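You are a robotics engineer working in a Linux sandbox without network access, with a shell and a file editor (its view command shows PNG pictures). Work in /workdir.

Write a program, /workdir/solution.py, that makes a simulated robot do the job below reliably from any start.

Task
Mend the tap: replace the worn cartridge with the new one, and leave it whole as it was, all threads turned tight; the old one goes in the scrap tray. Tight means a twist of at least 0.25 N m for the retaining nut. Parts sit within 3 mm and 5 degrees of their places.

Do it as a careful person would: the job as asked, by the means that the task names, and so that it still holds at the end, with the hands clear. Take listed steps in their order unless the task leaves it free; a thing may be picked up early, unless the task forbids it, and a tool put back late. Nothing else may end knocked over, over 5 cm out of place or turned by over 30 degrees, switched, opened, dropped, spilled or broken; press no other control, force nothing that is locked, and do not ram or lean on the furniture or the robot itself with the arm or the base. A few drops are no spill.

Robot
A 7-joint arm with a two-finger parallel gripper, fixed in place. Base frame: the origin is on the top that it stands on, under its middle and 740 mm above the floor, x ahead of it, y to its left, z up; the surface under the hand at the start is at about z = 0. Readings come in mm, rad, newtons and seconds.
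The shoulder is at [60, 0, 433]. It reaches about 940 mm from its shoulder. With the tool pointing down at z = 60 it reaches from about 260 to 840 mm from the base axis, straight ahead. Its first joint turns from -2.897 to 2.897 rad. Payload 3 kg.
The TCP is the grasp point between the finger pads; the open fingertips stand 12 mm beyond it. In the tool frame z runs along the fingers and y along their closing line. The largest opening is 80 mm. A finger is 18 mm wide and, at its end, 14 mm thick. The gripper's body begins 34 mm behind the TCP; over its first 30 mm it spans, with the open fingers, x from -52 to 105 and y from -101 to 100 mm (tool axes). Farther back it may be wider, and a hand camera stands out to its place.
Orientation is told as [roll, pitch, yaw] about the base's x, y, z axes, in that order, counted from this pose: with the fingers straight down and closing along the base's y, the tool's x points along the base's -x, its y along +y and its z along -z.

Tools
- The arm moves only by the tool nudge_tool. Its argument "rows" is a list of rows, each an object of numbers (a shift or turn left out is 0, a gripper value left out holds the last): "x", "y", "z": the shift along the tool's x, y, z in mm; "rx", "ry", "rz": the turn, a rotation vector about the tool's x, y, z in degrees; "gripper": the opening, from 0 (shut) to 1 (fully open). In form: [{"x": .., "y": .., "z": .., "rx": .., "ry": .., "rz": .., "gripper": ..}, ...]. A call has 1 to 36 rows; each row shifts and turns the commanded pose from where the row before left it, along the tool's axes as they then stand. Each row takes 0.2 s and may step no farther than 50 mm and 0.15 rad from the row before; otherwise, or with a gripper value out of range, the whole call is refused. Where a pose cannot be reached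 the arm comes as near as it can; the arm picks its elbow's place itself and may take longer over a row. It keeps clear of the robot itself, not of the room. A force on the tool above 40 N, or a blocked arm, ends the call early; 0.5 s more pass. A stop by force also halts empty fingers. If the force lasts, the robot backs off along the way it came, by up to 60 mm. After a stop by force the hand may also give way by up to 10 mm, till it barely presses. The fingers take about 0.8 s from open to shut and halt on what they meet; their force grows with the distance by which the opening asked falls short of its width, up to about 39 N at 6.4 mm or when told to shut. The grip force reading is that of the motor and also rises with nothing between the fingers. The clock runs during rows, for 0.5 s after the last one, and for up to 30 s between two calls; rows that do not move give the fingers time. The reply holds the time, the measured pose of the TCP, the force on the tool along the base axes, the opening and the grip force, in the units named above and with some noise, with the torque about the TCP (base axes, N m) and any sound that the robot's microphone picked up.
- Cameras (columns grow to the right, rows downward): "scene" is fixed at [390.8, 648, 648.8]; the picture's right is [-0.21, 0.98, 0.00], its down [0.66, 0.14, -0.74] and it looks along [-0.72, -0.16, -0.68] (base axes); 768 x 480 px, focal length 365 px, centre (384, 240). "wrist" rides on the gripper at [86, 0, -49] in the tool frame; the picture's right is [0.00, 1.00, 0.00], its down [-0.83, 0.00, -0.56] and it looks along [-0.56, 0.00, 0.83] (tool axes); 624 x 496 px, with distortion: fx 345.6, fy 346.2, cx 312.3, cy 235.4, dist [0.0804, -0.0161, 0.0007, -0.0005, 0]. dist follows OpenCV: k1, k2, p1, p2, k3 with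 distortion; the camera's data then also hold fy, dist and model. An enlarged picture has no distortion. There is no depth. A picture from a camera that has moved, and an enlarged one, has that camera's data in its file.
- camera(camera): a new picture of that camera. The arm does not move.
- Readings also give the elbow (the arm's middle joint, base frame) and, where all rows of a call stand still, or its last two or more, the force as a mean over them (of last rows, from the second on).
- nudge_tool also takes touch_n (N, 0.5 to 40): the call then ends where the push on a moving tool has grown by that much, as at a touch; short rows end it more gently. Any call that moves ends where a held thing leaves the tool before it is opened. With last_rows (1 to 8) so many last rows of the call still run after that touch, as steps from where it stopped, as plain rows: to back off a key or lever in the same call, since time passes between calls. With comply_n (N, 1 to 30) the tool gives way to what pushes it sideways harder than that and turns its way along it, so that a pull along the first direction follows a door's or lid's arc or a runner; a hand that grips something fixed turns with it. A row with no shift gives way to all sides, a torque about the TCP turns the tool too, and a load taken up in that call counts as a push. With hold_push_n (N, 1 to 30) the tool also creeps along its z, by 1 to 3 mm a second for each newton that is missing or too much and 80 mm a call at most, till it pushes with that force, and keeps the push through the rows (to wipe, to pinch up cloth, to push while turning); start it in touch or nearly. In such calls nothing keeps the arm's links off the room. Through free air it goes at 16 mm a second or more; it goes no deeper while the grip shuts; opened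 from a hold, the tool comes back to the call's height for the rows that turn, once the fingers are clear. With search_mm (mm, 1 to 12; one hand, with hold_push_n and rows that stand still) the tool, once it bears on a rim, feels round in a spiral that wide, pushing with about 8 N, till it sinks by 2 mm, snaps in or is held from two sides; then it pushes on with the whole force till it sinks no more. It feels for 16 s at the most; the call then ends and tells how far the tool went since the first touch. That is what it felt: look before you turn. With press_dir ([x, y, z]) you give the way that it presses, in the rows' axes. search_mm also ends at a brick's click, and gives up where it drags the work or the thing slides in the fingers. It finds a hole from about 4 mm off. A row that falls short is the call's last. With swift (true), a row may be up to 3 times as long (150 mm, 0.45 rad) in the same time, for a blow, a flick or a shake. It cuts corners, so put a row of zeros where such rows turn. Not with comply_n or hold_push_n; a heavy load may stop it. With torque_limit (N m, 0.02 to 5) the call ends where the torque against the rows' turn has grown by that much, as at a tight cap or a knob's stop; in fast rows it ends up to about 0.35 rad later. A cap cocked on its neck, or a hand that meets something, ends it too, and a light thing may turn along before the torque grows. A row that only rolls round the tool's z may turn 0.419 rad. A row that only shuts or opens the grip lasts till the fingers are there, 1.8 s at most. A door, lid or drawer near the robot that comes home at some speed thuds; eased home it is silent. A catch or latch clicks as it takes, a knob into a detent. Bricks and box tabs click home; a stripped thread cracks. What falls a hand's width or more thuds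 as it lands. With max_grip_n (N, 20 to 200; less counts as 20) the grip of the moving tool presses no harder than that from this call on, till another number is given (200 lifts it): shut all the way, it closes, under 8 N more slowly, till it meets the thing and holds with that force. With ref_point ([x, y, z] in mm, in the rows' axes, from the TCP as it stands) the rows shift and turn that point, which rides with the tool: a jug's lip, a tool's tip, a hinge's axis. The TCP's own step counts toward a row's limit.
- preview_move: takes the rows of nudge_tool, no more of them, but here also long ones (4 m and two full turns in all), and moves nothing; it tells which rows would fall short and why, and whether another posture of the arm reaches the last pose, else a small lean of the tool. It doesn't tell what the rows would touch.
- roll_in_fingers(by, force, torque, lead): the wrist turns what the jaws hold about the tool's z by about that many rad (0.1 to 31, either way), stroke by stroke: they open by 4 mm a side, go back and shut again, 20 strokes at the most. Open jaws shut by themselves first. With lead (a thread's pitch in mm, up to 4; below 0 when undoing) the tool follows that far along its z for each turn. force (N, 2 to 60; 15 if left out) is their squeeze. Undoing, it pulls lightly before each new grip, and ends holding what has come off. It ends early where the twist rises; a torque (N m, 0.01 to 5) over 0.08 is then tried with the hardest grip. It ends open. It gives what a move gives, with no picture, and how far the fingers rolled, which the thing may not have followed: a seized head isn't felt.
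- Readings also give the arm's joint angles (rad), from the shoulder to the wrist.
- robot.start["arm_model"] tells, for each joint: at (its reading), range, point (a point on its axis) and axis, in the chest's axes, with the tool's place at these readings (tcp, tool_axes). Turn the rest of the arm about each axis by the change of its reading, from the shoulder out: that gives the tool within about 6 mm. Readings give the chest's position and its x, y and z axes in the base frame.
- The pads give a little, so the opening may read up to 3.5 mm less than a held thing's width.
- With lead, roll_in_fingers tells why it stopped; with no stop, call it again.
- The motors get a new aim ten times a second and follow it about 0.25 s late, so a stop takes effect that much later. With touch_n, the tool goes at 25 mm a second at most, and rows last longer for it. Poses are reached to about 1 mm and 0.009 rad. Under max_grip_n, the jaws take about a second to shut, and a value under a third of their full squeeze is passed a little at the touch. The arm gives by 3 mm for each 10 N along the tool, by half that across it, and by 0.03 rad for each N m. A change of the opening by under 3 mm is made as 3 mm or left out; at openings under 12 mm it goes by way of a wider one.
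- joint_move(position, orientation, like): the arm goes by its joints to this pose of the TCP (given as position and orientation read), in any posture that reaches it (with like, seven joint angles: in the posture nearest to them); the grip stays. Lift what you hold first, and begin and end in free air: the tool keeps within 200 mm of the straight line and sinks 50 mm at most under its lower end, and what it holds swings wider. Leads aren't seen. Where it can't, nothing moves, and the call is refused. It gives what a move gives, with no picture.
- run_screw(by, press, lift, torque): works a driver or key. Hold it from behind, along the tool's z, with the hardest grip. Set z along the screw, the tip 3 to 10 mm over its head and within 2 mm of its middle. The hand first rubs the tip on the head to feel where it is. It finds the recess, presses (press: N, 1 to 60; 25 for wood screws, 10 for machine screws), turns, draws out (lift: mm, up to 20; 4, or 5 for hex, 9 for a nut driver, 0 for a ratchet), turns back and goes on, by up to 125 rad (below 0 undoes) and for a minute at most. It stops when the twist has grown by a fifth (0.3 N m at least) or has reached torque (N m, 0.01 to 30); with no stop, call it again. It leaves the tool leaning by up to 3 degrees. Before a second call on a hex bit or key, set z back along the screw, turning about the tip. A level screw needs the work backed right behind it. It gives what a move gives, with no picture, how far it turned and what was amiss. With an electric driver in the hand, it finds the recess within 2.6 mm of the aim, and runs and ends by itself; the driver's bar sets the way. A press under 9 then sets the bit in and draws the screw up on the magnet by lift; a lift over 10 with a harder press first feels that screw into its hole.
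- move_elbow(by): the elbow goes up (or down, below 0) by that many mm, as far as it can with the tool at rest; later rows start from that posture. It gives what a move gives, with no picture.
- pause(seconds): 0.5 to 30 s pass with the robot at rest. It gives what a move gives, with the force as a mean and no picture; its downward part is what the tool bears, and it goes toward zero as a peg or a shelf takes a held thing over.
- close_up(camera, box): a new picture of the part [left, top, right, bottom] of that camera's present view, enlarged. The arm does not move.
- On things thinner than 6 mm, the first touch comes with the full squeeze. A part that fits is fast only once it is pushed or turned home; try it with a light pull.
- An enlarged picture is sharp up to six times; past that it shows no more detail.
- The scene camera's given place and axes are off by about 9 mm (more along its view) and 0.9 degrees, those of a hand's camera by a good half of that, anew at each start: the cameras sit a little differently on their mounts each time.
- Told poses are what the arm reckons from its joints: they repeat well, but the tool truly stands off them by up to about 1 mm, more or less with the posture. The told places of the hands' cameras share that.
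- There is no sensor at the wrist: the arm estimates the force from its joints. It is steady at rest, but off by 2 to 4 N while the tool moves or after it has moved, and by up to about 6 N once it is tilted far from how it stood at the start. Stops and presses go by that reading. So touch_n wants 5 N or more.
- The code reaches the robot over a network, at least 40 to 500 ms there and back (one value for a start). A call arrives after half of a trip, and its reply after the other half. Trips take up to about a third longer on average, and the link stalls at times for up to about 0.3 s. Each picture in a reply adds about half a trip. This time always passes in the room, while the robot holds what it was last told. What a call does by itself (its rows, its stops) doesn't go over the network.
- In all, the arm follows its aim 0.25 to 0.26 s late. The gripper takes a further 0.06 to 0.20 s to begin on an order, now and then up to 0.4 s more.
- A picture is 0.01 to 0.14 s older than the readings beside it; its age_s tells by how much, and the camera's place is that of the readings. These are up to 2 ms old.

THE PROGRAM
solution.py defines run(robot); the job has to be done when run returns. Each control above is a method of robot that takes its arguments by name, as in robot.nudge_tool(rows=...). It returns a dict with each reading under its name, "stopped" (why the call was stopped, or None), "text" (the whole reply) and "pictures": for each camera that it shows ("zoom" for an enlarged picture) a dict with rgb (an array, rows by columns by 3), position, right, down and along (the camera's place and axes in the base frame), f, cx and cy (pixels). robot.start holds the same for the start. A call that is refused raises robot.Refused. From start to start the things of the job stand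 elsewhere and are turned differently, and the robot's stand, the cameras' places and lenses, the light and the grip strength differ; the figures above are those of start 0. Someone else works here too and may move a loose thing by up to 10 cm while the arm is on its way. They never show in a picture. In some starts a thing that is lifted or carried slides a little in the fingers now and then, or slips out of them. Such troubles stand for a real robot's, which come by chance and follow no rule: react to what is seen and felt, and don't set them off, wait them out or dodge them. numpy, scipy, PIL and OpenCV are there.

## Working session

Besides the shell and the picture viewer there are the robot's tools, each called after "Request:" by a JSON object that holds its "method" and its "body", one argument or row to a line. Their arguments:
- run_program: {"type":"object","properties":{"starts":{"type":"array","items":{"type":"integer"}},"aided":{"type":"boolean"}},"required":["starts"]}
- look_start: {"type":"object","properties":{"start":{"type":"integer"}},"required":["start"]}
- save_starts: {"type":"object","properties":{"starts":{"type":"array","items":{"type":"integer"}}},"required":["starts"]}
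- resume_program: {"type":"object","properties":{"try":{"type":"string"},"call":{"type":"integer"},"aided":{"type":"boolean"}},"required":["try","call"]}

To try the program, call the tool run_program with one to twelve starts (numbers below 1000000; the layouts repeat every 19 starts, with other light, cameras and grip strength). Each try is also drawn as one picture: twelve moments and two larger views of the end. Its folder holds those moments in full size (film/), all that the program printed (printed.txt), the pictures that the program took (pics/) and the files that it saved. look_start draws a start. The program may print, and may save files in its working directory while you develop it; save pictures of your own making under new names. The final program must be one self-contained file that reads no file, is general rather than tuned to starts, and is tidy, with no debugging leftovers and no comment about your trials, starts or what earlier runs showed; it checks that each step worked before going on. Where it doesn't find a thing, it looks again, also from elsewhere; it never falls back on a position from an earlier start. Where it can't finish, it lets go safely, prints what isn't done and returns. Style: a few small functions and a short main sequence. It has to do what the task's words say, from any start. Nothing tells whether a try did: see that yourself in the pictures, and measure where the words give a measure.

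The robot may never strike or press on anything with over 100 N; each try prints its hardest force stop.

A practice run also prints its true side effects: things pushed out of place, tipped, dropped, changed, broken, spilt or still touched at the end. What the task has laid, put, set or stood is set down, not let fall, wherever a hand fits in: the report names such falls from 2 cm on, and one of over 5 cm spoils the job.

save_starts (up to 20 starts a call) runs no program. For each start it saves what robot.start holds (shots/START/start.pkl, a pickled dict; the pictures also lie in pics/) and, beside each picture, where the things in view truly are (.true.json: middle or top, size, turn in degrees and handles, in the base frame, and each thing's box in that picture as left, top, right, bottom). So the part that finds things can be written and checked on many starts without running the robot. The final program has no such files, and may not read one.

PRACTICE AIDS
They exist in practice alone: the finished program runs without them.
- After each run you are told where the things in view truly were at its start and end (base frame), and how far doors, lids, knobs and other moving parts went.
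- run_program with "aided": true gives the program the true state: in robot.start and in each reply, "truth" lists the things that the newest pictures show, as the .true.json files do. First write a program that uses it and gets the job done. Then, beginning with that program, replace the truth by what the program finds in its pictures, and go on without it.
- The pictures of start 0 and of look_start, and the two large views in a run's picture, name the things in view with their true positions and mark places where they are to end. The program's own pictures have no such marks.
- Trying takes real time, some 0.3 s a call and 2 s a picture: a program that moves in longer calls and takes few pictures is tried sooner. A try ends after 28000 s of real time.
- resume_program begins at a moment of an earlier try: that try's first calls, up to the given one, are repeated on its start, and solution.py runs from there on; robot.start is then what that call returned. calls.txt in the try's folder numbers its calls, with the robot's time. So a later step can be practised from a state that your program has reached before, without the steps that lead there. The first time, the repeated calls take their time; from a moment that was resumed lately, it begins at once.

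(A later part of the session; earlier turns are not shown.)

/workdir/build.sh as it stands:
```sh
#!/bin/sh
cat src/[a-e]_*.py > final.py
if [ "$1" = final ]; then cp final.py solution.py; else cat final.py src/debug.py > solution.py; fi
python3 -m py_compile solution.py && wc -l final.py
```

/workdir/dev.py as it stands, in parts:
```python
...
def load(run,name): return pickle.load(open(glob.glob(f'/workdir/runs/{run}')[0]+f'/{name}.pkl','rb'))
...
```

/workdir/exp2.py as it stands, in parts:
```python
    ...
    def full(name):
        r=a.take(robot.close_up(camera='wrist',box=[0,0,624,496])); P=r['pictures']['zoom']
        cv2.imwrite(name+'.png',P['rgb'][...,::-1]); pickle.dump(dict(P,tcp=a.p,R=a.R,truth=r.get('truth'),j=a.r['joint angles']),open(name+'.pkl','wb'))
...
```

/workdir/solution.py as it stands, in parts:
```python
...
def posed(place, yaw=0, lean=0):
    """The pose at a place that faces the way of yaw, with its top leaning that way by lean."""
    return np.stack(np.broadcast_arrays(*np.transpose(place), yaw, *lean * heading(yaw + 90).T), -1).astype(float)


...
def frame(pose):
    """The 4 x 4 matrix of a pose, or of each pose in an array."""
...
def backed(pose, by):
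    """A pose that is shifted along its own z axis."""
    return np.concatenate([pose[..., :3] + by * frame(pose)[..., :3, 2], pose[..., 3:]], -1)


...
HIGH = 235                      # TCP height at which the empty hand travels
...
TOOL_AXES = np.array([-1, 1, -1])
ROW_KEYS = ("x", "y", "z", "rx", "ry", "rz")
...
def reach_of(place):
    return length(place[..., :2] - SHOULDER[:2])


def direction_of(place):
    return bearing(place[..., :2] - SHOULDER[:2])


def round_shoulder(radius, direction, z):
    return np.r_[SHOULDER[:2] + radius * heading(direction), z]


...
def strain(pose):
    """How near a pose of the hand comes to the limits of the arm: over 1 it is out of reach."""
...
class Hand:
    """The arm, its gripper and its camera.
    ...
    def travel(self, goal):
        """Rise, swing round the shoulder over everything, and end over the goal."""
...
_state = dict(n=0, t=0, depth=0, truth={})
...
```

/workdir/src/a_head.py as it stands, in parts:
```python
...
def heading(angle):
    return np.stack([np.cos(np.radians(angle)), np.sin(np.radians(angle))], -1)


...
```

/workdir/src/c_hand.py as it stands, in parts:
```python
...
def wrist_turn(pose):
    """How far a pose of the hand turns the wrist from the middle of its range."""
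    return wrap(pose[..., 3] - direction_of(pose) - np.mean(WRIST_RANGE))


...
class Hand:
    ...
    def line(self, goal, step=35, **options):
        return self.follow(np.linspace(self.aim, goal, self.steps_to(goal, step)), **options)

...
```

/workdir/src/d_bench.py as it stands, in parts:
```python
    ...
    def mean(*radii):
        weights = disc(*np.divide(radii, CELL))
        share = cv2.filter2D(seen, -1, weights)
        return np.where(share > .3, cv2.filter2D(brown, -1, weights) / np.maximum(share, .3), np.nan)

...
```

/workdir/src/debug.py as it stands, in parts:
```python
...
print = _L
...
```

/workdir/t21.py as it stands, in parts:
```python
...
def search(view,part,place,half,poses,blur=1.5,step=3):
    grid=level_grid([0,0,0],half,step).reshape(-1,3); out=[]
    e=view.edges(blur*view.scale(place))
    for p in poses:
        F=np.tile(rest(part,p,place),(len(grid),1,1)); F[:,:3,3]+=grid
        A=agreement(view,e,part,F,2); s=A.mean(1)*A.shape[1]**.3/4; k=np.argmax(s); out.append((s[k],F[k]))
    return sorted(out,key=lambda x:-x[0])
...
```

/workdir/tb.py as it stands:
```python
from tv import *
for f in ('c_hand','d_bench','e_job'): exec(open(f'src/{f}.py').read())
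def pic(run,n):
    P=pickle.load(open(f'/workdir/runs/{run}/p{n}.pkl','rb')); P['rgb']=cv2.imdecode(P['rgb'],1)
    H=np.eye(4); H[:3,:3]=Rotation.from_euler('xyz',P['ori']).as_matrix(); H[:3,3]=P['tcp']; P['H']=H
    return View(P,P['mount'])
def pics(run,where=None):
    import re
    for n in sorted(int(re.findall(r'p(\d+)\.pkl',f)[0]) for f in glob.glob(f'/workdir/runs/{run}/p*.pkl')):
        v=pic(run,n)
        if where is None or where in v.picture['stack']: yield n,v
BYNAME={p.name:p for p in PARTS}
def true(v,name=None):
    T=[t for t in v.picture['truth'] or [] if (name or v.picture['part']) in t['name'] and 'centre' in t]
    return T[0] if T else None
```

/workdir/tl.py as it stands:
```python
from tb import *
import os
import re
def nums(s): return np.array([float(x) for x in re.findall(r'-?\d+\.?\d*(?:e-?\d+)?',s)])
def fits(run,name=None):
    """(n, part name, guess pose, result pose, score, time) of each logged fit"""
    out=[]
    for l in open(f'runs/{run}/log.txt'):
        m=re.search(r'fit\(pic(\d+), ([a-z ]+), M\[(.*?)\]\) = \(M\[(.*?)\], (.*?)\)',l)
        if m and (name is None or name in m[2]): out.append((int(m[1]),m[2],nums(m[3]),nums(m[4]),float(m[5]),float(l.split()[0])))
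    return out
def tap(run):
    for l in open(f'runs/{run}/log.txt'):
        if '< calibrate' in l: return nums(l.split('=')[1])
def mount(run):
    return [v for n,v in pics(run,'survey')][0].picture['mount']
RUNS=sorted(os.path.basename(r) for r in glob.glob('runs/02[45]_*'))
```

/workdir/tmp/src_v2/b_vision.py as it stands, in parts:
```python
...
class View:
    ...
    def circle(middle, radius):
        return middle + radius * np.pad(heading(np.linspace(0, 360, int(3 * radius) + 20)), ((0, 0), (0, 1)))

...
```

```bash
cd /workdir; ./lq 028_start54 60 330 | grep -v "pic | \(ring\|cartridge\|nut\|dome\)" | head -70; ./lg 028_start54 205 220 230 | grep "#"
```

```text
 68.5 #41 nudge_6 [ 409.2 -113.4 178.8 90.3 0. 0. ] F [0.7, -0.1, -1.2] gap 44.6 {'heard': 'pop'}
 69.6 #43 pic | lever [410.0, -144.0, 195.0] y0 t0 z180.0
 69.6 < fit((pic43), lever = (3.18, M[ 410.57 -114.65 179.8 -90.55 -1.32 0.47])
 69.6 < measure(lever) = True M[ -0.44 0.03 -12.93 179.11 0.48 1.21]
 69.6 < choose_spot(lever, arr) = ([400. 30. 0.], _)
 75.5 #44 nudge_21 [403.2 18.1 194.2 -47.1 -1. -0.5] F [0.1, -1.7, -1.1] gap 4.8 STOP 20: the held thing left the tool
 75.5 !! a part slipped out of the fingers.
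 79.9 > examine(lever, [404.13 17.34 0. ])
 101.8 < recognise(pic58, lever, [404.13 17.34 0. ]) = (0.82, M[ 389.06 -34.32 26.99 -104.82 -109.13 1.2 ]) cpu 12
 131.1 > examine(lever, [330. -15. 0.])
 147.4 < recognise(pic77, lever, [330. -15. 0.]) = (2.96, M[ 326.01 -6.69 24.09 -61.22 -124.2 -122.16]) cpu 13
 147.4 > pick_up(lever)
 147.4 < choose_grip(lever) = [326.45 -5.08 20.96 61.76 -22.21 18.52]
 167.5 < fit((pic81), lever = (3.66, M[ 326.15 -6.58 25.3 -60.97 -123.66 -122.71])
 175.5 #85 nudge_4 [343.5 18. 75.4 62.2 -22. 18.3] F [-0.2, 0.2, -0.6] gap 0.0 STOP 4: the held thing left the tool
 175.5 !! a part slipped out of the fingers.
 176.3 #86 nudge_2 [343.5 18. 75.4 62.2 -22. 18.2] F [-0.3, 0.3, -0.6] gap 0.0 STOP 1: the held thing left the tool
 181.1 > examine(lever, [344.45 17.77 0. ])
 185.3 #91 pic | lever [288.0, 43.0, 12.0] y54 t176 z-7.0
 198.9 < recognise(pic99, lever, [344.45 17.77 0. ]) = (2.50, M[ 314.16 25.72 25.05 44.37 10.76 -173.82]) cpu 12
 198.9 > pick_up(lever)
 198.9 < choose_grip(lever) = [313.45 25.68 18.49 52.72 -0.36 5.83]
 217.0 #102 nudge_6 [316. 26. 226.4 52.4 -0.5 6. ] F [-0.6, 0.3, -0.4] gap 60.2 {'out of reach, approached ': "row 1 (row 1: the arm would meet the robot's body; short by
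 218.0 #103 nudge_5 [316. 25.9 226.5 52.4 -0.5 6. ] F [-0.2, 0.5, -0.3] gap 60.2 {'out of reach, approached ': "row 1 (row 1: the arm would meet the robot's body; short b
 219.0 #104 nudge_5 [316. 25.9 226.5 52.4 -0.5 6. ] F [-0.5, 0.4, -0.2] gap 60.2 {'out of reach, approached ': "row 1 (row 1: the arm would meet the robot's body; short b
 219.0 !! the arm did not get to a place.
 221.4 > examine(lever, [314.16 25.72 0. ])
 234.8 < recognise(pic117, lever, [314.16 25.72 0. ]) = (2.71, M[ 313.81 23.98 24.07 -80.73 -147.43 -94.82]) cpu 12
 234.8 > pick_up(lever)
 234.8 < choose_grip(lever) = [314.45 25.53 20.99 57.38 -21.22 18.91]
 255.6 < fit((pic122), lever = (3.75, M[ 313.88 24.53 25.33 -84.37 -153.15 -85.28])
 264.9 #128 pic | lever [307.0, 63.0, 223.0] y54 t177 z204.0
 264.9 < fit((pic128), lever = (3.47, M[ 334.49 46.57 232.52 -64.05 -138.58 -113.46])
 264.9 < measure(lever) = True M[ 2.01 -0.1 -1.38 85.04 7.08 150.77]
 264.9 < choose_spot(lever, arr) = ([ 550. -255. 0.], _) cpu 4
 272.5 #130 pic | lever [519.0, -245.0, 225.0] y92 t122 z197.0
 272.5 #131 pic | lever [519.0, -244.0, 225.0] y92 t122 z197.0
 272.5 < fit((pic131), lever = (3.81, M[ 549.96 -254.33 234.24 178.3 -120.92 2.67])
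 272.5 < measure(lever) = True M[ 2.06 -0.16 -1.41 86.19 5.84 150.87]
 282.1 #134 nudge_16 t5 [ 548.6 -257.5 31.1 89.9 29.7 0.1] F [0.0, -0.4, 1.2] gap 44.4 STOP 10: touch
 287.5 > do(dome)
 287.5 > take_off(dome)
 301.7 #145 nudge_6 [ 410.1 -114.1 147.6 26.8 0.2 -0.1] F [-0.2, -0.7, 1.2] gap 55.2 {'heard': 'pop'}
 303.1 < fit((pic147), dome = (3.47, M[ 411.96 -114.3 179.64 -90.12 0.07 -0.24])
 303.1 < measure(dome) = True M[ 0.67 -0.25 -28.55 -116.95 -0.21 -0.25]
 303.1 < choose_spot(dome, arr) = ([400. 15. 0.], _)
 305.9 < fit((pic150), dome = (3.61, M[399.44 14.41 179.47 -57.11 -0.07 0.2 ])
 305.9 < measure(dome) = True M[ 0.71 -0.06 -28.55 -116.95 0. -0.29]
 314.9 #153 nudge_15 t5 [398.3 14.6 30.2 60.3 0.3 -0. ] F [-0.4, -1.7, 0.1] gap 54.4 STOP 10: touch
 320.1 > do(ring)
 320.1 > take_off(ring)
 213.7 #100 nudge_2 [379.2 17.1 237.3 6.9 0. -0.2] F [-1.3, -0.5, -1.1] Tz 0.01 gap 60.2 q3 -0.1 
 216.0 #101 nudge_7 [315.8 26.9 236.5 52.6 -0.4 5.9] F [2.0, 1.0, -2.6] Tz -0.07 gap 60.2 q3 -1.1 
 217.0 #102 nudge_6 [316. 26. 226.4 52.4 -0.5 6. ] F [-0.6, 0.3, -0.4] Tz -0.15 gap 60.2 q3 -1.2 {'out of reach, approached ': "row 1 (row 1: the arm would meet the robot's body; short by 21.0 mm and 0.0 rad)"}
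 218.0 #103 nudge_5 [316. 25.9 226.5 52.4 -0.5 6. ] F [-0.2, 0.5, -0.3] Tz -0.17 gap 60.2 q3 -1.2 {'out of reach, approached ': "row 1 (row 1: the arm would meet the robot's body; short by 35.0 mm and 0.0 rad)"}
 219.0 #104 nudge_5 [316. 25.9 226.5 52.4 -0.5 6. ] F [-0.5, 0.4, -0.2] Tz -0.14 gap 60.2 q3 -1.2 {'out of reach, approached ': "row 1 (row 1: the arm would meet the robot's body; short by 35.0 mm and 0.0 rad)"}
```

```bash
cd /workdir; ./lq 028_start51 462 740 | grep -v "pic | \(ring\|lever\|nut\|dome\)\|fit((" | head -34; echo; ./lq 028_start56 110 240 | grep -v "pic | \(lever\|cartridge\|nut\)\|fit((" | head -30
```

```text
 471.9 #248 nudge_3 [335. 244.8 220.3 86.5 0. 0. ] F [0.9, -0.2, -1.2] gap 0.0 STOP 3: the held thing left the tool
 471.9 !! a part slipped out of the fingers.
 475.1 > examine(worn cartridge, [334.44 243.65 0. ])
 484.7 < recognise(pic261, worn cartridge, [334.44 243.65 0. ]) = (2.19, M[334.96 244.23 91.68 43.85 0.03 -0.2 ]) cpu 39
 531.3 > examine(worn cartridge, [320. 210. 0.])
 544.2 < recognise(pic278, worn cartridge, [320. 210. 0.]) = (0.51, M[325.31 210.46 62.88 158.1 -8.09 151.6 ]) cpu 17
 544.2 > examine(worn cartridge, [500. 195. 0.])
 567.2 < recognise(pic287, worn cartridge, [500. 195. 0.]) = (1.15, M[471.5 216.4 29.32 -16.14 77.38 76.59]) cpu 17
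 567.2 > examine(worn cartridge, [325. 255. 0.])
 597.8 < recognise(pic298, worn cartridge, [325. 255. 0.]) = (0.71, M[ 351.31 252.73 49.7 137.38 3.33 -140.68]) cpu 17
 597.8 > examine(worn cartridge, [280. 235. 0.])
 624.1 < recognise(pic308, worn cartridge, [280. 235. 0.]) = (0.67, M[262.03 231.8 42.75 149.74 -75.55 101.85]) cpu 15
 624.1 > examine(worn cartridge, [365. 155. 0.])
 649.1 < recognise(pic318, worn cartridge, [365. 155. 0.]) = (0.50, M[320.11 160.96 52.77 -9.8 -80.31 63.51]) cpu 18
 649.1 > examine(worn cartridge, [334.44 243.65 0. ])
 678.4 < recognise(pic327, worn cartridge, [334.44 243.65 0. ]) = (2.18, M[334.86 243.97 91.9 44.52 0.04 -0.11]) cpu 32
 678.4 > take_off(worn cartridge)
 722.1 > find_tray()
 724.1 #337 pic | cartridge [522.0, 353.0, 296.0] y43 t0 z259.0
 724.1 < measure(worn cartridge) = True M[ 0.9 0.22 -40.72 -46.85 0.22 0.35]
 724.1 < choose_spot(worn cartridge, arr) = ([525.53 397.23 4. ], _)
 727.7 #340 pic | cartridge [524.0, 397.0, 217.0] y-35 t1 z179.0
 727.7 #341 pic | cartridge [524.0, 397.0, 216.0] y-35 t1 z179.0
 727.7 < measure(worn cartridge) = True M[ 0.86 0. -41.06 -41.13 -0.05 0.53]
 735.8 #344 nudge_15 t5 [524.2 398.5 45.9 -0.1 -0. -0.9] F [-0.4, -1.1, 0.6] gap 33.8 STOP 10: touch

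 112.0 > do(ring)
 112.0 > take_off(ring)
 123.5 #80 pic | ring [371.0, 533.0, 184.0] y-135 t0 z179.0 | dome [235.0, 450.0, 22.0] y135 t0 z0.0
 123.5 < measure(ring) = True M[ 0.63 -0.05 -12.99 29.81 -0.2 -0.17]
 123.5 < choose_spot(ring, arr) = ([205. 570. 0.], _)
 127.1 #81 nudge_6 [216.7 568.5 195. 147.3 -0. -0.5] F [-0.3, 0.4, 0.4] gap 0.0 STOP 6: the held thing left the tool
 127.1 !! a part slipped out of the fingers.
 130.5 > examine(ring, [215.62 568.97 0. ])
 134.5 #86 pic | ring [248.0, 564.0, 5.0] y-147 t0 z0.0
 146.7 < recognise(pic94, ring, [215.62 568.97 0. ]) = (3.51, M[ 246.98 564.05 9.35 140.85 106.05 -143.2 ]) cpu 9
 146.7 > pick_up(ring)
 146.7 < choose_grip(ring) = [245.21 562.48 17.12 42.21 6.72 -7.41]
 165.1 #102 nudge_5 [239.1 556.2 70.4 42.3 6.8 -7.3] F [0.0, -1.8, -0.2] gap 0.0 STOP 5: the held thing left the tool
 165.1 !! a part slipped out of the fingers.
 170.5 > examine(ring, [238.19 556.58 0. ])
 176.9 #108 pic | ring [246.0, 562.0, 5.0] y-144 t0 z0.0
 187.8 < recognise(pic115, ring, [238.19 556.58 0. ]) = (3.59, M[ 245.56 562.18 9.41 -143.16 48.78 -171.01]) cpu 8
 187.8 > pick_up(ring)
 187.8 < choose_grip(ring) = [243.21 562.63 17.12 164.99 -2.59 -9.66]
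 210.9 #125 pic | ring [238.0, 563.0, 223.0] y-151 t3 z217.0
 210.9 < measure(ring) = True M[ -1.47 -0.35 -16.67 10.31 -2.55 -10.26]
 210.9 < choose_spot(ring, arr) = ([190. 555. 0.], _)
 213.5 #127 pic | ring [191.0, 554.0, 223.0] y-166 t2 z217.0
 213.5 #128 pic | ring [191.0, 554.0, 223.0] y-166 t3 z217.0
 213.5 < measure(ring) = True M[ -1.39 -0.36 -16.72 10.32 -2.68 -10.37]
 221.8 #131 nudge_16 t5 [186.8 558.2 19. 150. -5. -8.4] F [-0.2, -1.5, 1.3] gap 31.1 STOP 11: touch
 226.4 > do(nut)
 226.4 > take_off(nut)
 236.9 > unscrew(0.00)
 239.3 > bite(0.75, -45)
```

```bash
cd /workdir; ./lq 028_start38 270 640 150| grep -v "pic |\|fit((.*\(ring\|nut\)" | head -90
```

```text
 273.9 > find_tray()
 278.1 < fit((pic162), worn cartridge = (2.89, M[ 68.85 723.88 261.11 9.67 0.09 -0.32])
 278.1 < measure(worn cartridge) = True M[ 0.13 -0.14 -40.89 -127. -0.24 0.1 ]
 278.1 < choose_spot(worn cartridge, arr) = ([ 72.06 730.1 4. ], _)
 283.3 < fit((pic166), worn cartridge = (3.16, M[ 71.89 729.8 179.7 -66.57 -0.17 -0.39])
 283.3 < measure(worn cartridge) = True M[ 0.15 -0.09 -40.95 -126.76 -0.24 0.12]
 292.2 #169 nudge_15 t5 [ 73. 730.3 46.3 60.1 0.2 0. ] F [-0.4, -1.4, 2.2] gap 33.5 STOP 10: touch
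 297.1 > find_tray()
 299.8 > do(new cartridge)
 299.8 > examine(new cartridge, [ 0. 540. 0.])
 318.7 < recognise(pic186, new cartridge, [ 0. 540. 0.]) = (3.55, M[ -6.97 544.99 0.89 36.14 -0.01 0.25]) cpu 16
 318.7 > pick_up(new cartridge)
 318.7 < choose_grip(new cartridge) = [ -6.97 544.99 40.3 216.14 0. 0. ]
 345.4 < fit((pic190), new cartridge = (3.72, M[ -6.82 544.74 0. 35.92 0. 0. ])
 354.6 > insert(new cartridge)
 354.6 < fit((pic196), new cartridge = (3.17, M[ -5.74 545.29 179.78 36.5 0.41 0.11])
 354.6 < measure(new cartridge) = True M[ -0.69 -0.31 -40.13 -179.3 -0.38 0.02]
 357.3 < fit((pic198), new cartridge = (3.03, M[113.45 361.24 180.11 0.34 0.32 -0.23])
 357.3 < measure(new cartridge) = True M[ -0.63 -0.27 -40.18 -179.18 -0.35 0.08]
 361.4 < fit((pic201), new cartridge = (2.96, M[112.26 361.26 128.41 0.41 0.67 0.05])
 361.4 < measure(new cartridge) = True M[ -0.74 -0.26 -40.15 -179.13 -0.34 0.12]
 369.8 #204 nudge_26 t7 [113. 360.5 133.7 179.1 0. 0. ] F [-0.6, -2.1, 2.7] gap 33.8 STOP 24: touch
 371.1 > check_home(new cartridge, 2)
 375.1 < fit((pic208), new cartridge = (2.96, M[112.9 361.56 91.77 1.15 0. 0. ])
 375.1 > do(nut)
 375.1 > pick_up(nut)
 375.1 < choose_grip(nut) = [249.69 240.17 25.5 53.16 0. 0. ]
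 390.8 > insert(nut)
 390.8 < measure(nut) = True M[ 0.38 -0.03 -25.74 -29.83 -0.09 -0.19]
 396.4 < measure(nut) = True M[ 0.42 -0.02 -25.69 -29.83 0.01 -0.31]
 400.2 < measure(nut) = True M[ 0.39 -0.04 -25.73 -29.83 0.02 -0.25]
 405.9 #226 nudge_13 t7 [113.8 360.4 141.4 216.8 -0.1 0.1] F [-0.7, -1.2, 1.9] gap 49.0 STOP 10: touch
 405.9 > screw_on()
 405.9 > bite(6.50, 135)
 413.1 > bite(5.75, 135)
 422.5 > bite(5.00, 135)
 432.0 > bite(4.25, 135)
 441.8 > bite(3.50, 135)
 452.0 > bite(2.75, 135)
 462.9 > bite(2.00, 135)
 473.4 > bite(1.25, 135)
 487.9 > bite(0.50, 135)
 497.0 #271 nudge_36 {'torque_limit': 0.4} [113.8 360.4 135.5 205. -0.1 -0.2] F [-1.3, 1.1, 2.0] gap 48.4 STOP 3: the torque grew by the amount asked
 497.0 > bite(0.50, 135)
 504.0 #276 nudge_36 {'torque_limit': 0.4} [113.4 360.2 135.3 205.3 0. 0. ] F [-1.1, 0.4, 1.8] gap 48.4 STOP 3: the torque grew by the amount asked
 505.4 > check_home(nut, 2)
 511.0 > do(ring)
 511.0 > pick_up(ring)
 511.0 < choose_grip(ring) = [159.57 540.16 13.3 123.37 0. 0. ]
 526.2 > insert(ring)
 526.2 < measure(ring) = True M[ -0.43 -0.05 -13.12 -130.22 0.02 -0.39]
 530.0 < measure(ring) = True M[ -0.23 -0.04 -13.22 -130.22 0.02 -0.53]
 533.0 < measure(ring) = True M[ -0.36 -0.03 -13.15 -130.22 0.11 -0.35]
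 539.5 #301 nudge_14 t7 [113.2 360.9 150.9 126.6 -0.2 0.1] F [-0.7, -1.2, 3.6] gap 31.3 STOP 13: touch
 540.8 > check_home(ring, 2)
 544.2 > do(dome)
 544.2 > pick_up(dome)
 544.2 < choose_grip(dome) = [-20.01 359.46 28.5 143.28 0. 0. ]
 551.8 < fit((pic311), dome = (3.69, M[-19.62 359.29 0. 23.28 0. 0. ])
 560.9 > insert(dome)
 560.9 < fit((pic317), dome = (2.22, M[-20.13 359.12 180.45 23.32 0.34 0.47])
 560.9 < measure(dome) = True M[ 0.02 -0.04 -28.58 -120.13 -0.11 -0.35]
 564.4 < fit((pic320), dome = (2.24, M[113.34 360.14 180.68 6.33 0.36 -0.18])
 564.4 < measure(dome) = True M[ 0.03 -0.16 -28.61 -120.13 -0.24 -0.32]
 567.7 < fit((pic323), dome = (2.43, M[112.6 360.81 148.21 6.39 0.3 -0.11])
 567.7 < measure(dome) = True M[ -0.01 -0.1 -28.6 -120.13 -0.17 -0.29]
 577.1 #326 nudge_30 t7 [113.5 360.4 135.5 126.9 0.4 0.1] F [0.3, 0.3, 4.4] gap 54.9 STOP 28: touch
 578.6 > press_home(dome)
 585.6 #331 nudge_21 t27 [113.4 360.4 160.9 126.9 0.2 0.2] F [-1.1, -1.2, 4.3] gap 29.4 STOP 13: touch
 585.6 < press_home = True
 585.6 > check_home(dome, 2)
 589.0 < fit((pic335), dome = (3.64, M[112.75 360.91 104.27 0.07 0. 0. ])
 589.0 > do(lever)
 589.0 > pick_up(lever)
 589.0 < choose_grip(lever) = [220.15 479.59 13. 224.56 0. 0. ]
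 597.8 < fit((pic340), lever = (3.33, M[220.45 480.78 0. 44.82 0. 0. ])
 606.6 > insert(lever)
 606.6 < fit((pic346), lever = (2.40, M[220.33 480.45 179.88 44.74 0.27 -0.01])
 606.6 < measure(lever) = True M[ 0.7 -0.09 -13.33 179.67 -0.03 0.01]
 610.2 < fit((pic349), lever = (2.38, M[113. 361.07 180.01 -0.1 0.6 -1.07])
 610.2 < measure(lever) = True M[ 0.97 -0.39 -13.65 179.42 -0.77 0.92]
 612.6 < fit((pic352), lever = (2.51, M[111.45 360.47 175.61 -0.39 0.34 1.33])
 612.6 < measure(lever) = True M[ 1.45 -0.18 -13.66 178.94 -0.33 -0.31]
 619.2 #355 nudge_15 t7 [114.4 360.5 166.9 181.1 0.1 -0.1] F [-0.6, -0.4, 1.5] gap 44.6 STOP 14: touch
 620.5 > press_home(lever)
 628.2 #360 nudge_21 t27 [114.8 360.9 187.9 181.1 0.1 -0.1] F [-2.0, -1.5, 5.7] gap 0.0 STOP 15: touch
 628.2 < press_home = True
 628.2 > check_home(lever, 2)
 632.8 < fit((pic364), lever = (3.09, M[112.77 361.07 151.27 0.86 0. 0. ])
```

```bash
cd /workdir; cat > exp29.py <<'E'
def _exp(robot):
    import time
    hand = Hand(robot); rng = np.random.default_rng(int(abs(robot.start["pictures"]["wrist"]["f"]) * 1000)); out = []
    d0 = direction_of(hand.pose)
    hand.travel(posed(round_shoulder(430, np.clip(d0, -60, 60), 235), np.clip(d0, -60, 60) + 45))
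    for k in range(260):
        r = rng.choice([rng.uniform(150, 350), rng.uniform(350, 700), rng.uniform(700, 880)], p=[.5, .25, .25]); d = rng.uniform(-40, 100)
        grip = posed(round_shoulder(r, d, rng.uniform(15, 60)), d + rng.uniform(-100, 190), rng.choice([0, rng.uniform(-35, 58)], p=[.2, .8]))
        if rng.random() < .3: grip[4:] += rng.uniform(-15, 15, 2)
        if strain(grip) > 1.9: continue
        hov = backed(grip, 50); top = np.r_[hov[:2], HIGH, hov[3:]]
        ends = [np.r_[reach_of(p), direction_of(p), p[2:]] for p in (hand.aim, top)]
        path = [np.r_[round_shoulder(*p[:3]), p[3:]] for p in np.linspace(*ends, 6)] + [hov, grip]
        frames, rows = frame(path), []
        for step in np.linalg.inv(frames[:-1]) @ frames[1:]:
            turn = Rotation.from_matrix(step[:3, :3]).as_rotvec(degrees=True)
            rows.append(dict(zip(ROW_KEYS, np.r_[step[:3, 3] * TOOL_AXES, turn * TOOL_AXES].tolist())))
        t0 = time.time()
        try: rep = robot.preview_move(rows=rows)
        except robot.Refused as e: rep = dict(refused=str(e))
        out.append((grip, {k: v for k, v in rep.items() if k != "pictures"}, time.time() - t0))
    pickle.dump(out, open("prev.pkl", "wb"))
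def run(robot):
    _state["hand"] = None
    _exp(robot)
E
./build.sh; cat exp29.py >> solution.py
```

```text
1196 final.py
```

Request:
{"method": "run_program", "body": {
  "starts": [0,9,16,3],
  "aided": true
}}

```text
start 0: the program ran to its end; ended at 56 s after 237 calls; force stops 0; side effects: none; picture: runs/029_start0/film.png
truly, at the start (base frame, mm): new cartridge middle [-4.0, 545.0, 37.0], turned 126.0 degrees; cover dome middle [114.0, 360.0, 126.0], turned 90.0 degrees; mixer lever middle [144.0, 360.0, 167.0], turned 90.0 degrees; scrap tray top [80.0, 736.0, 4.0], turned -31.0 degrees; tap leaflet middle [-213.0, 575.0, 133.0], turned 105.0 degrees
truly, at the end (base frame, mm): new cartridge middle [-4.0, 545.0, 37.0], turned 126.0 degrees; cover dome middle [114.0, 360.0, 126.0], turned 90.0 degrees; mixer lever middle [144.0, 360.0, 167.0], turned 90.0 degrees; scrap tray top [80.0, 736.0, 4.0], turned -31.0 degrees

start 9: the program ran to its end; ended at 46 s after 237 calls; force stops 0; side effects: none; picture: runs/029_start9/film.png
truly, at the start (base frame, mm): new cartridge middle [689.0, 513.0, 37.0], turned 20.0 degrees; cover dome middle [371.0, 209.0, 126.0], turned 45.0 degrees; mixer lever middle [392.0, 188.0, 167.0], turned 45.0 degrees; scrap tray top [440.0, 451.0, 4.0], turned -107.0 degrees; tap leaflet middle [131.0, 475.0, 133.0], turned 45.0 degrees; scrap tray middle [440.0, 451.0, 14.0], turned -107.0 degrees
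truly, at the end (base frame, mm): new cartridge middle [689.0, 513.0, 37.0], turned 20.0 degrees; cover dome middle [371.0, 209.0, 126.0], turned 45.0 degrees; mixer lever middle [392.0, 188.0, 167.0], turned 45.0 degrees; scrap tray top [440.0, 451.0, 4.0], turned -107.0 degrees; tap leaflet middle [131.0, 475.0, 133.0], turned 45.0 degrees; scrap tray middle [440.0, 451.0, 14.0], turned -107.0 degrees

start 16: the program ran to its end; ended at 42 s after 237 calls; force stops 0; side effects: none; picture: runs/029_start16/film.png
truly, at the start (base frame, mm): new cartridge middle [812.0, -105.0, 37.0], turned -30.0 degrees; cover dome middle [410.0, -114.0, 126.0], turned 0.0 degrees; mixer lever middle [410.0, -144.0, 167.0], turned 0.0 degrees; scrap tray top [621.0, -20.0, 4.0], turned -154.0 degrees
truly, at the end (base frame, mm): new cartridge middle [812.0, -105.0, 37.0], turned -30.0 degrees; cover dome middle [410.0, -114.0, 126.0], turned 0.0 degrees; mixer lever middle [410.0, -144.0, 167.0], turned 0.0 degrees; scrap tray top [621.0, -20.0, 4.0], turned -154.0 degrees

start 3: the program ran to its end; ended at 41 s after 237 calls; force stops 0; side effects: none; picture: runs/029_start3/film.png
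truly, at the start (base frame, mm): new cartridge middle [280.0, 224.0, 37.0], turned -50.0 degrees; cover dome middle [443.0, 462.0, 126.0], turned -135.0 degrees; mixer lever middle [421.0, 484.0, 167.0], turned -135.0 degrees; scrap tray top [436.0, 302.0, 4.0], turned -154.0 degrees; tap leaflet middle [512.0, 46.0, 133.0], turned -143.0 degrees
truly, at the end (base frame, mm): new cartridge middle [280.0, 224.0, 37.0], turned -50.0 degrees; cover dome middle [443.0, 462.0, 126.0], turned -135.0 degrees; mixer lever middle [421.0, 484.0, 167.0], turned -135.0 degrees; scrap tray top [436.0, 302.0, 4.0], turned -154.0 degrees; tap leaflet middle [536.0, 27.0, 133.0], turned -143.0 degrees; scrap tray middle [436.0, 302.0, 14.0], turned -154.0 degrees
```

```bash
cd /workdir; cat > t29.py <<'E'
from tl import *
D=sum((pickle.load(open(f,'rb')) for f in glob.glob('runs/029*/prev.pkl')),[])
import collections
print(collections.Counter(k for g,r,t in D for k in r)); print(np.mean([t for g,r,t in D]))
seen=set()
for g,r,t in D:
    key=re.sub(r'[-\d.]+','',r.get('text',''))[:400]
    if key not in seen and len(seen)<5: seen.add(key); print(g.round(),round(strain(g),2),{k:str(v)[:330] for k,v in r.items() if k!='text'})
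E
python3 t29.py
```

```text
Counter({'stopped': 944, 'text': 944, 'truth': 944, 'every row is in reach': 613, 'would fall short': 331})
0.5472022128307213
[696. 328.  40. -67.  36.  19.] 1.16 {'stopped': 'None', 'every row is in reach': '', 'truth': "[{'name': 'new cartridge', 'centre': [812.0, -105.0, 37.0], 'size': [35.0, 38.0, 74.0], 'yaw': -30.0, 'tilt': 0, 'foot_top_z': [0.0, 74.0]}, {'name': 'cover dome', 'centre': [410.0, -114.0, 126.0], 'size': [56.0, 56.0, 44.0], 'yaw': 0.0, 'tilt': 0, 'foot_top_z': [104.0, 149.0]}, {'name': 'mixer lever', 'centre': [410.0, -144.0, "}
[272. 182.  37. 184.   8. -11.] 1.7 {'stopped': 'None', 'would fall short': "row 5, 6, 7 (row 5: the arm would meet the robot's body; short by 89.0 mm and 0.611 rad; another posture of the arm reaches the last pose)", 'truth': "[{'name': 'new cartridge', 'centre': [812.0, -105.0, 37.0], 'size': [35.0, 38.0, 74.0], 'yaw': -30.0, 'tilt': 0, 'foot_top_z': [0.0, 74.0]}, {'name': 'cover dome', 'centre': [410.0, -114.0, 126.0], 'size': [56.0, 56.0, 44.0], 'yaw': 0.0, 'tilt': 0, 'foot_top_z': [104.0, 149.0]}, {'name': 'mixer lever', 'centre': [410.0, -144.0, "}
[ 785. -380.   38. -100.    6.   -1.] 1.41 {'stopped': 'None', 'would fall short': 'row 5, 6, 7 (row 5: the arm is stretched; short by 25.0 mm and 0.07 rad; no clear posture reaches the last pose from here)', 'truth': "[{'name': 'new cartridge', 'centre': [812.0, -105.0, 37.0], 'size': [35.0, 38.0, 74.0], 'yaw': -30.0, 'tilt': 0, 'foot_top_z': [0.0, 74.0]}, {'name': 'cover dome', 'centre': [410.0, -114.0, 126.0], 'size': [56.0, 56.0, 44.0], 'yaw': 0.0, 'tilt': 0, 'foot_top_z': [104.0, 149.0]}, {'name': 'mixer lever', 'centre': [410.0, -144.0, "}
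[889. 141.  19. 196.  -4.  14.] 1.88 {'stopped': 'None', 'would fall short': 'row 4, 5, 6, 7 (row 4: the arm is stretched; short by 8.0 mm and 0.035 rad; no clear posture reaches the last pose from here)', 'truth': "[{'name': 'new cartridge', 'centre': [812.0, -105.0, 37.0], 'size': [35.0, 38.0, 74.0], 'yaw': -30.0, 'tilt': 0, 'foot_top_z': [0.0, 74.0]}, {'name': 'cover dome', 'centre': [410.0, -114.0, 126.0], 'size': [56.0, 56.0, 44.0], 'yaw': 0.0, 'tilt': 0, 'foot_top_z': [104.0, 149.0]}, {'name': 'mixer lever', 'centre': [410.0, -144.0, "}
[220. 140.  25.  69.   5.  -2.] 1.63 {'stopped': 'None', 'would fall short': 'row 4, 5, 6, 7 (row 4: joint 4 at its end (1 is at the shoulder); short by 38.0 mm and 0.105 rad; no clear posture reaches the last pose from here; it does with the tool turned by [-0.209, 0.471, 0.035] rad about the base axes)', 'truth': "[{'name': 'new cartridge', 'centre': [812.0, -105.0, 37.0], 'size': [35.0, 38.0, 74.0], 'yaw': -30.0, 'tilt': 0, 'foot_top_z': [0.0, 74.0]}, {'name': 'cover dome', 'centre': [410.0, -114.0, 126.0], 'size': [56.0, 56.0, 44.0], 'yaw': 0.0, 'tilt': 0, 'foot_top_z': [104.0, 149.0]}, {'name': 'mixer lever', 'centre': [410.0, -144.0, "}
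```

```bash
cd /workdir; cat >> t29.py <<'E'
G=np.array([g for g,r,t in D]); ok=np.array(['would fall short' not in r for g,r,t in D])
why=[re.search(r'row \d+: (.*?)[;(]',r['would fall short'])[1] if not o else 'ok' for (g,r,t),o in zip(D,ok)]
print(collections.Counter(why))
im=np.full((800,1500,3),255,np.uint8); col={'ok':(0,160,0)}
R=reach_of(G); out=(G[:,4:]*heading(direction_of(G)+90)).sum(1); side=(G[:,4:]*heading(direction_of(G))).sum(1)
for g,w,r,o,s in zip(G,why,R,out,side):
    c=(0,160,0) if w=='ok' else (0,0,255) if 'body' in w else (255,0,0) if 'stretch' in w else (200,0,200) if 'joint 4' in w else (0,160,255)
    cv2.circle(im,(int((r-140)*2),int(400-o*6)),int(3+abs(s)/10),c,-1 if abs(wrist_turn(g))<100 else 1)
for r in range(150,900,50): cv2.putText(im,str(r),((r-140)*2-15,790),0,.5,0)
for o in range(-60,61,20): cv2.putText(im,str(o),(0,400-o*6),0,.5,0)
cv2.line(im,(20,400-int(6*130/9)),(1000,400+int(6*360/9)),0)
cv2.imwrite('tmp/a.png',im)
S=np.max([strain(G),strain(backed(G,50))],0)
for a,b in zip(np.arange(.6,2,.1),np.arange(.7,2.1,.1)): m=(S>=a)&(S<b); print('%.1f %d/%d'%(a,ok[m].sum(),m.sum()),end=' | ')
E
rm tmp/a.png; python3 t29.py | tail -2
```

```text
Counter({'ok': 613, "the arm would meet the robot's body": 176, 'the arm is stretched': 114, 'joint 4 at its end ': 23, 'joint 2, 4 at its end ': 14, 'joint 2 at its end ': 2, 'joint 4, 7 at its end ': 1, 'joint 1, 4 at its end ': 1})
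0.6 44/52 | 0.7 104/112 | 0.8 84/104 | 0.9 60/68 | 1.0 28/56 | 1.1 32/60 | 1.2 16/52 | 1.3 16/52 | 1.4 12/40 | 1.5 0/28 | 1.6 13/56 | 1.7 0/16 | 1.8 4/32 | 1.9 0/8 | 
```

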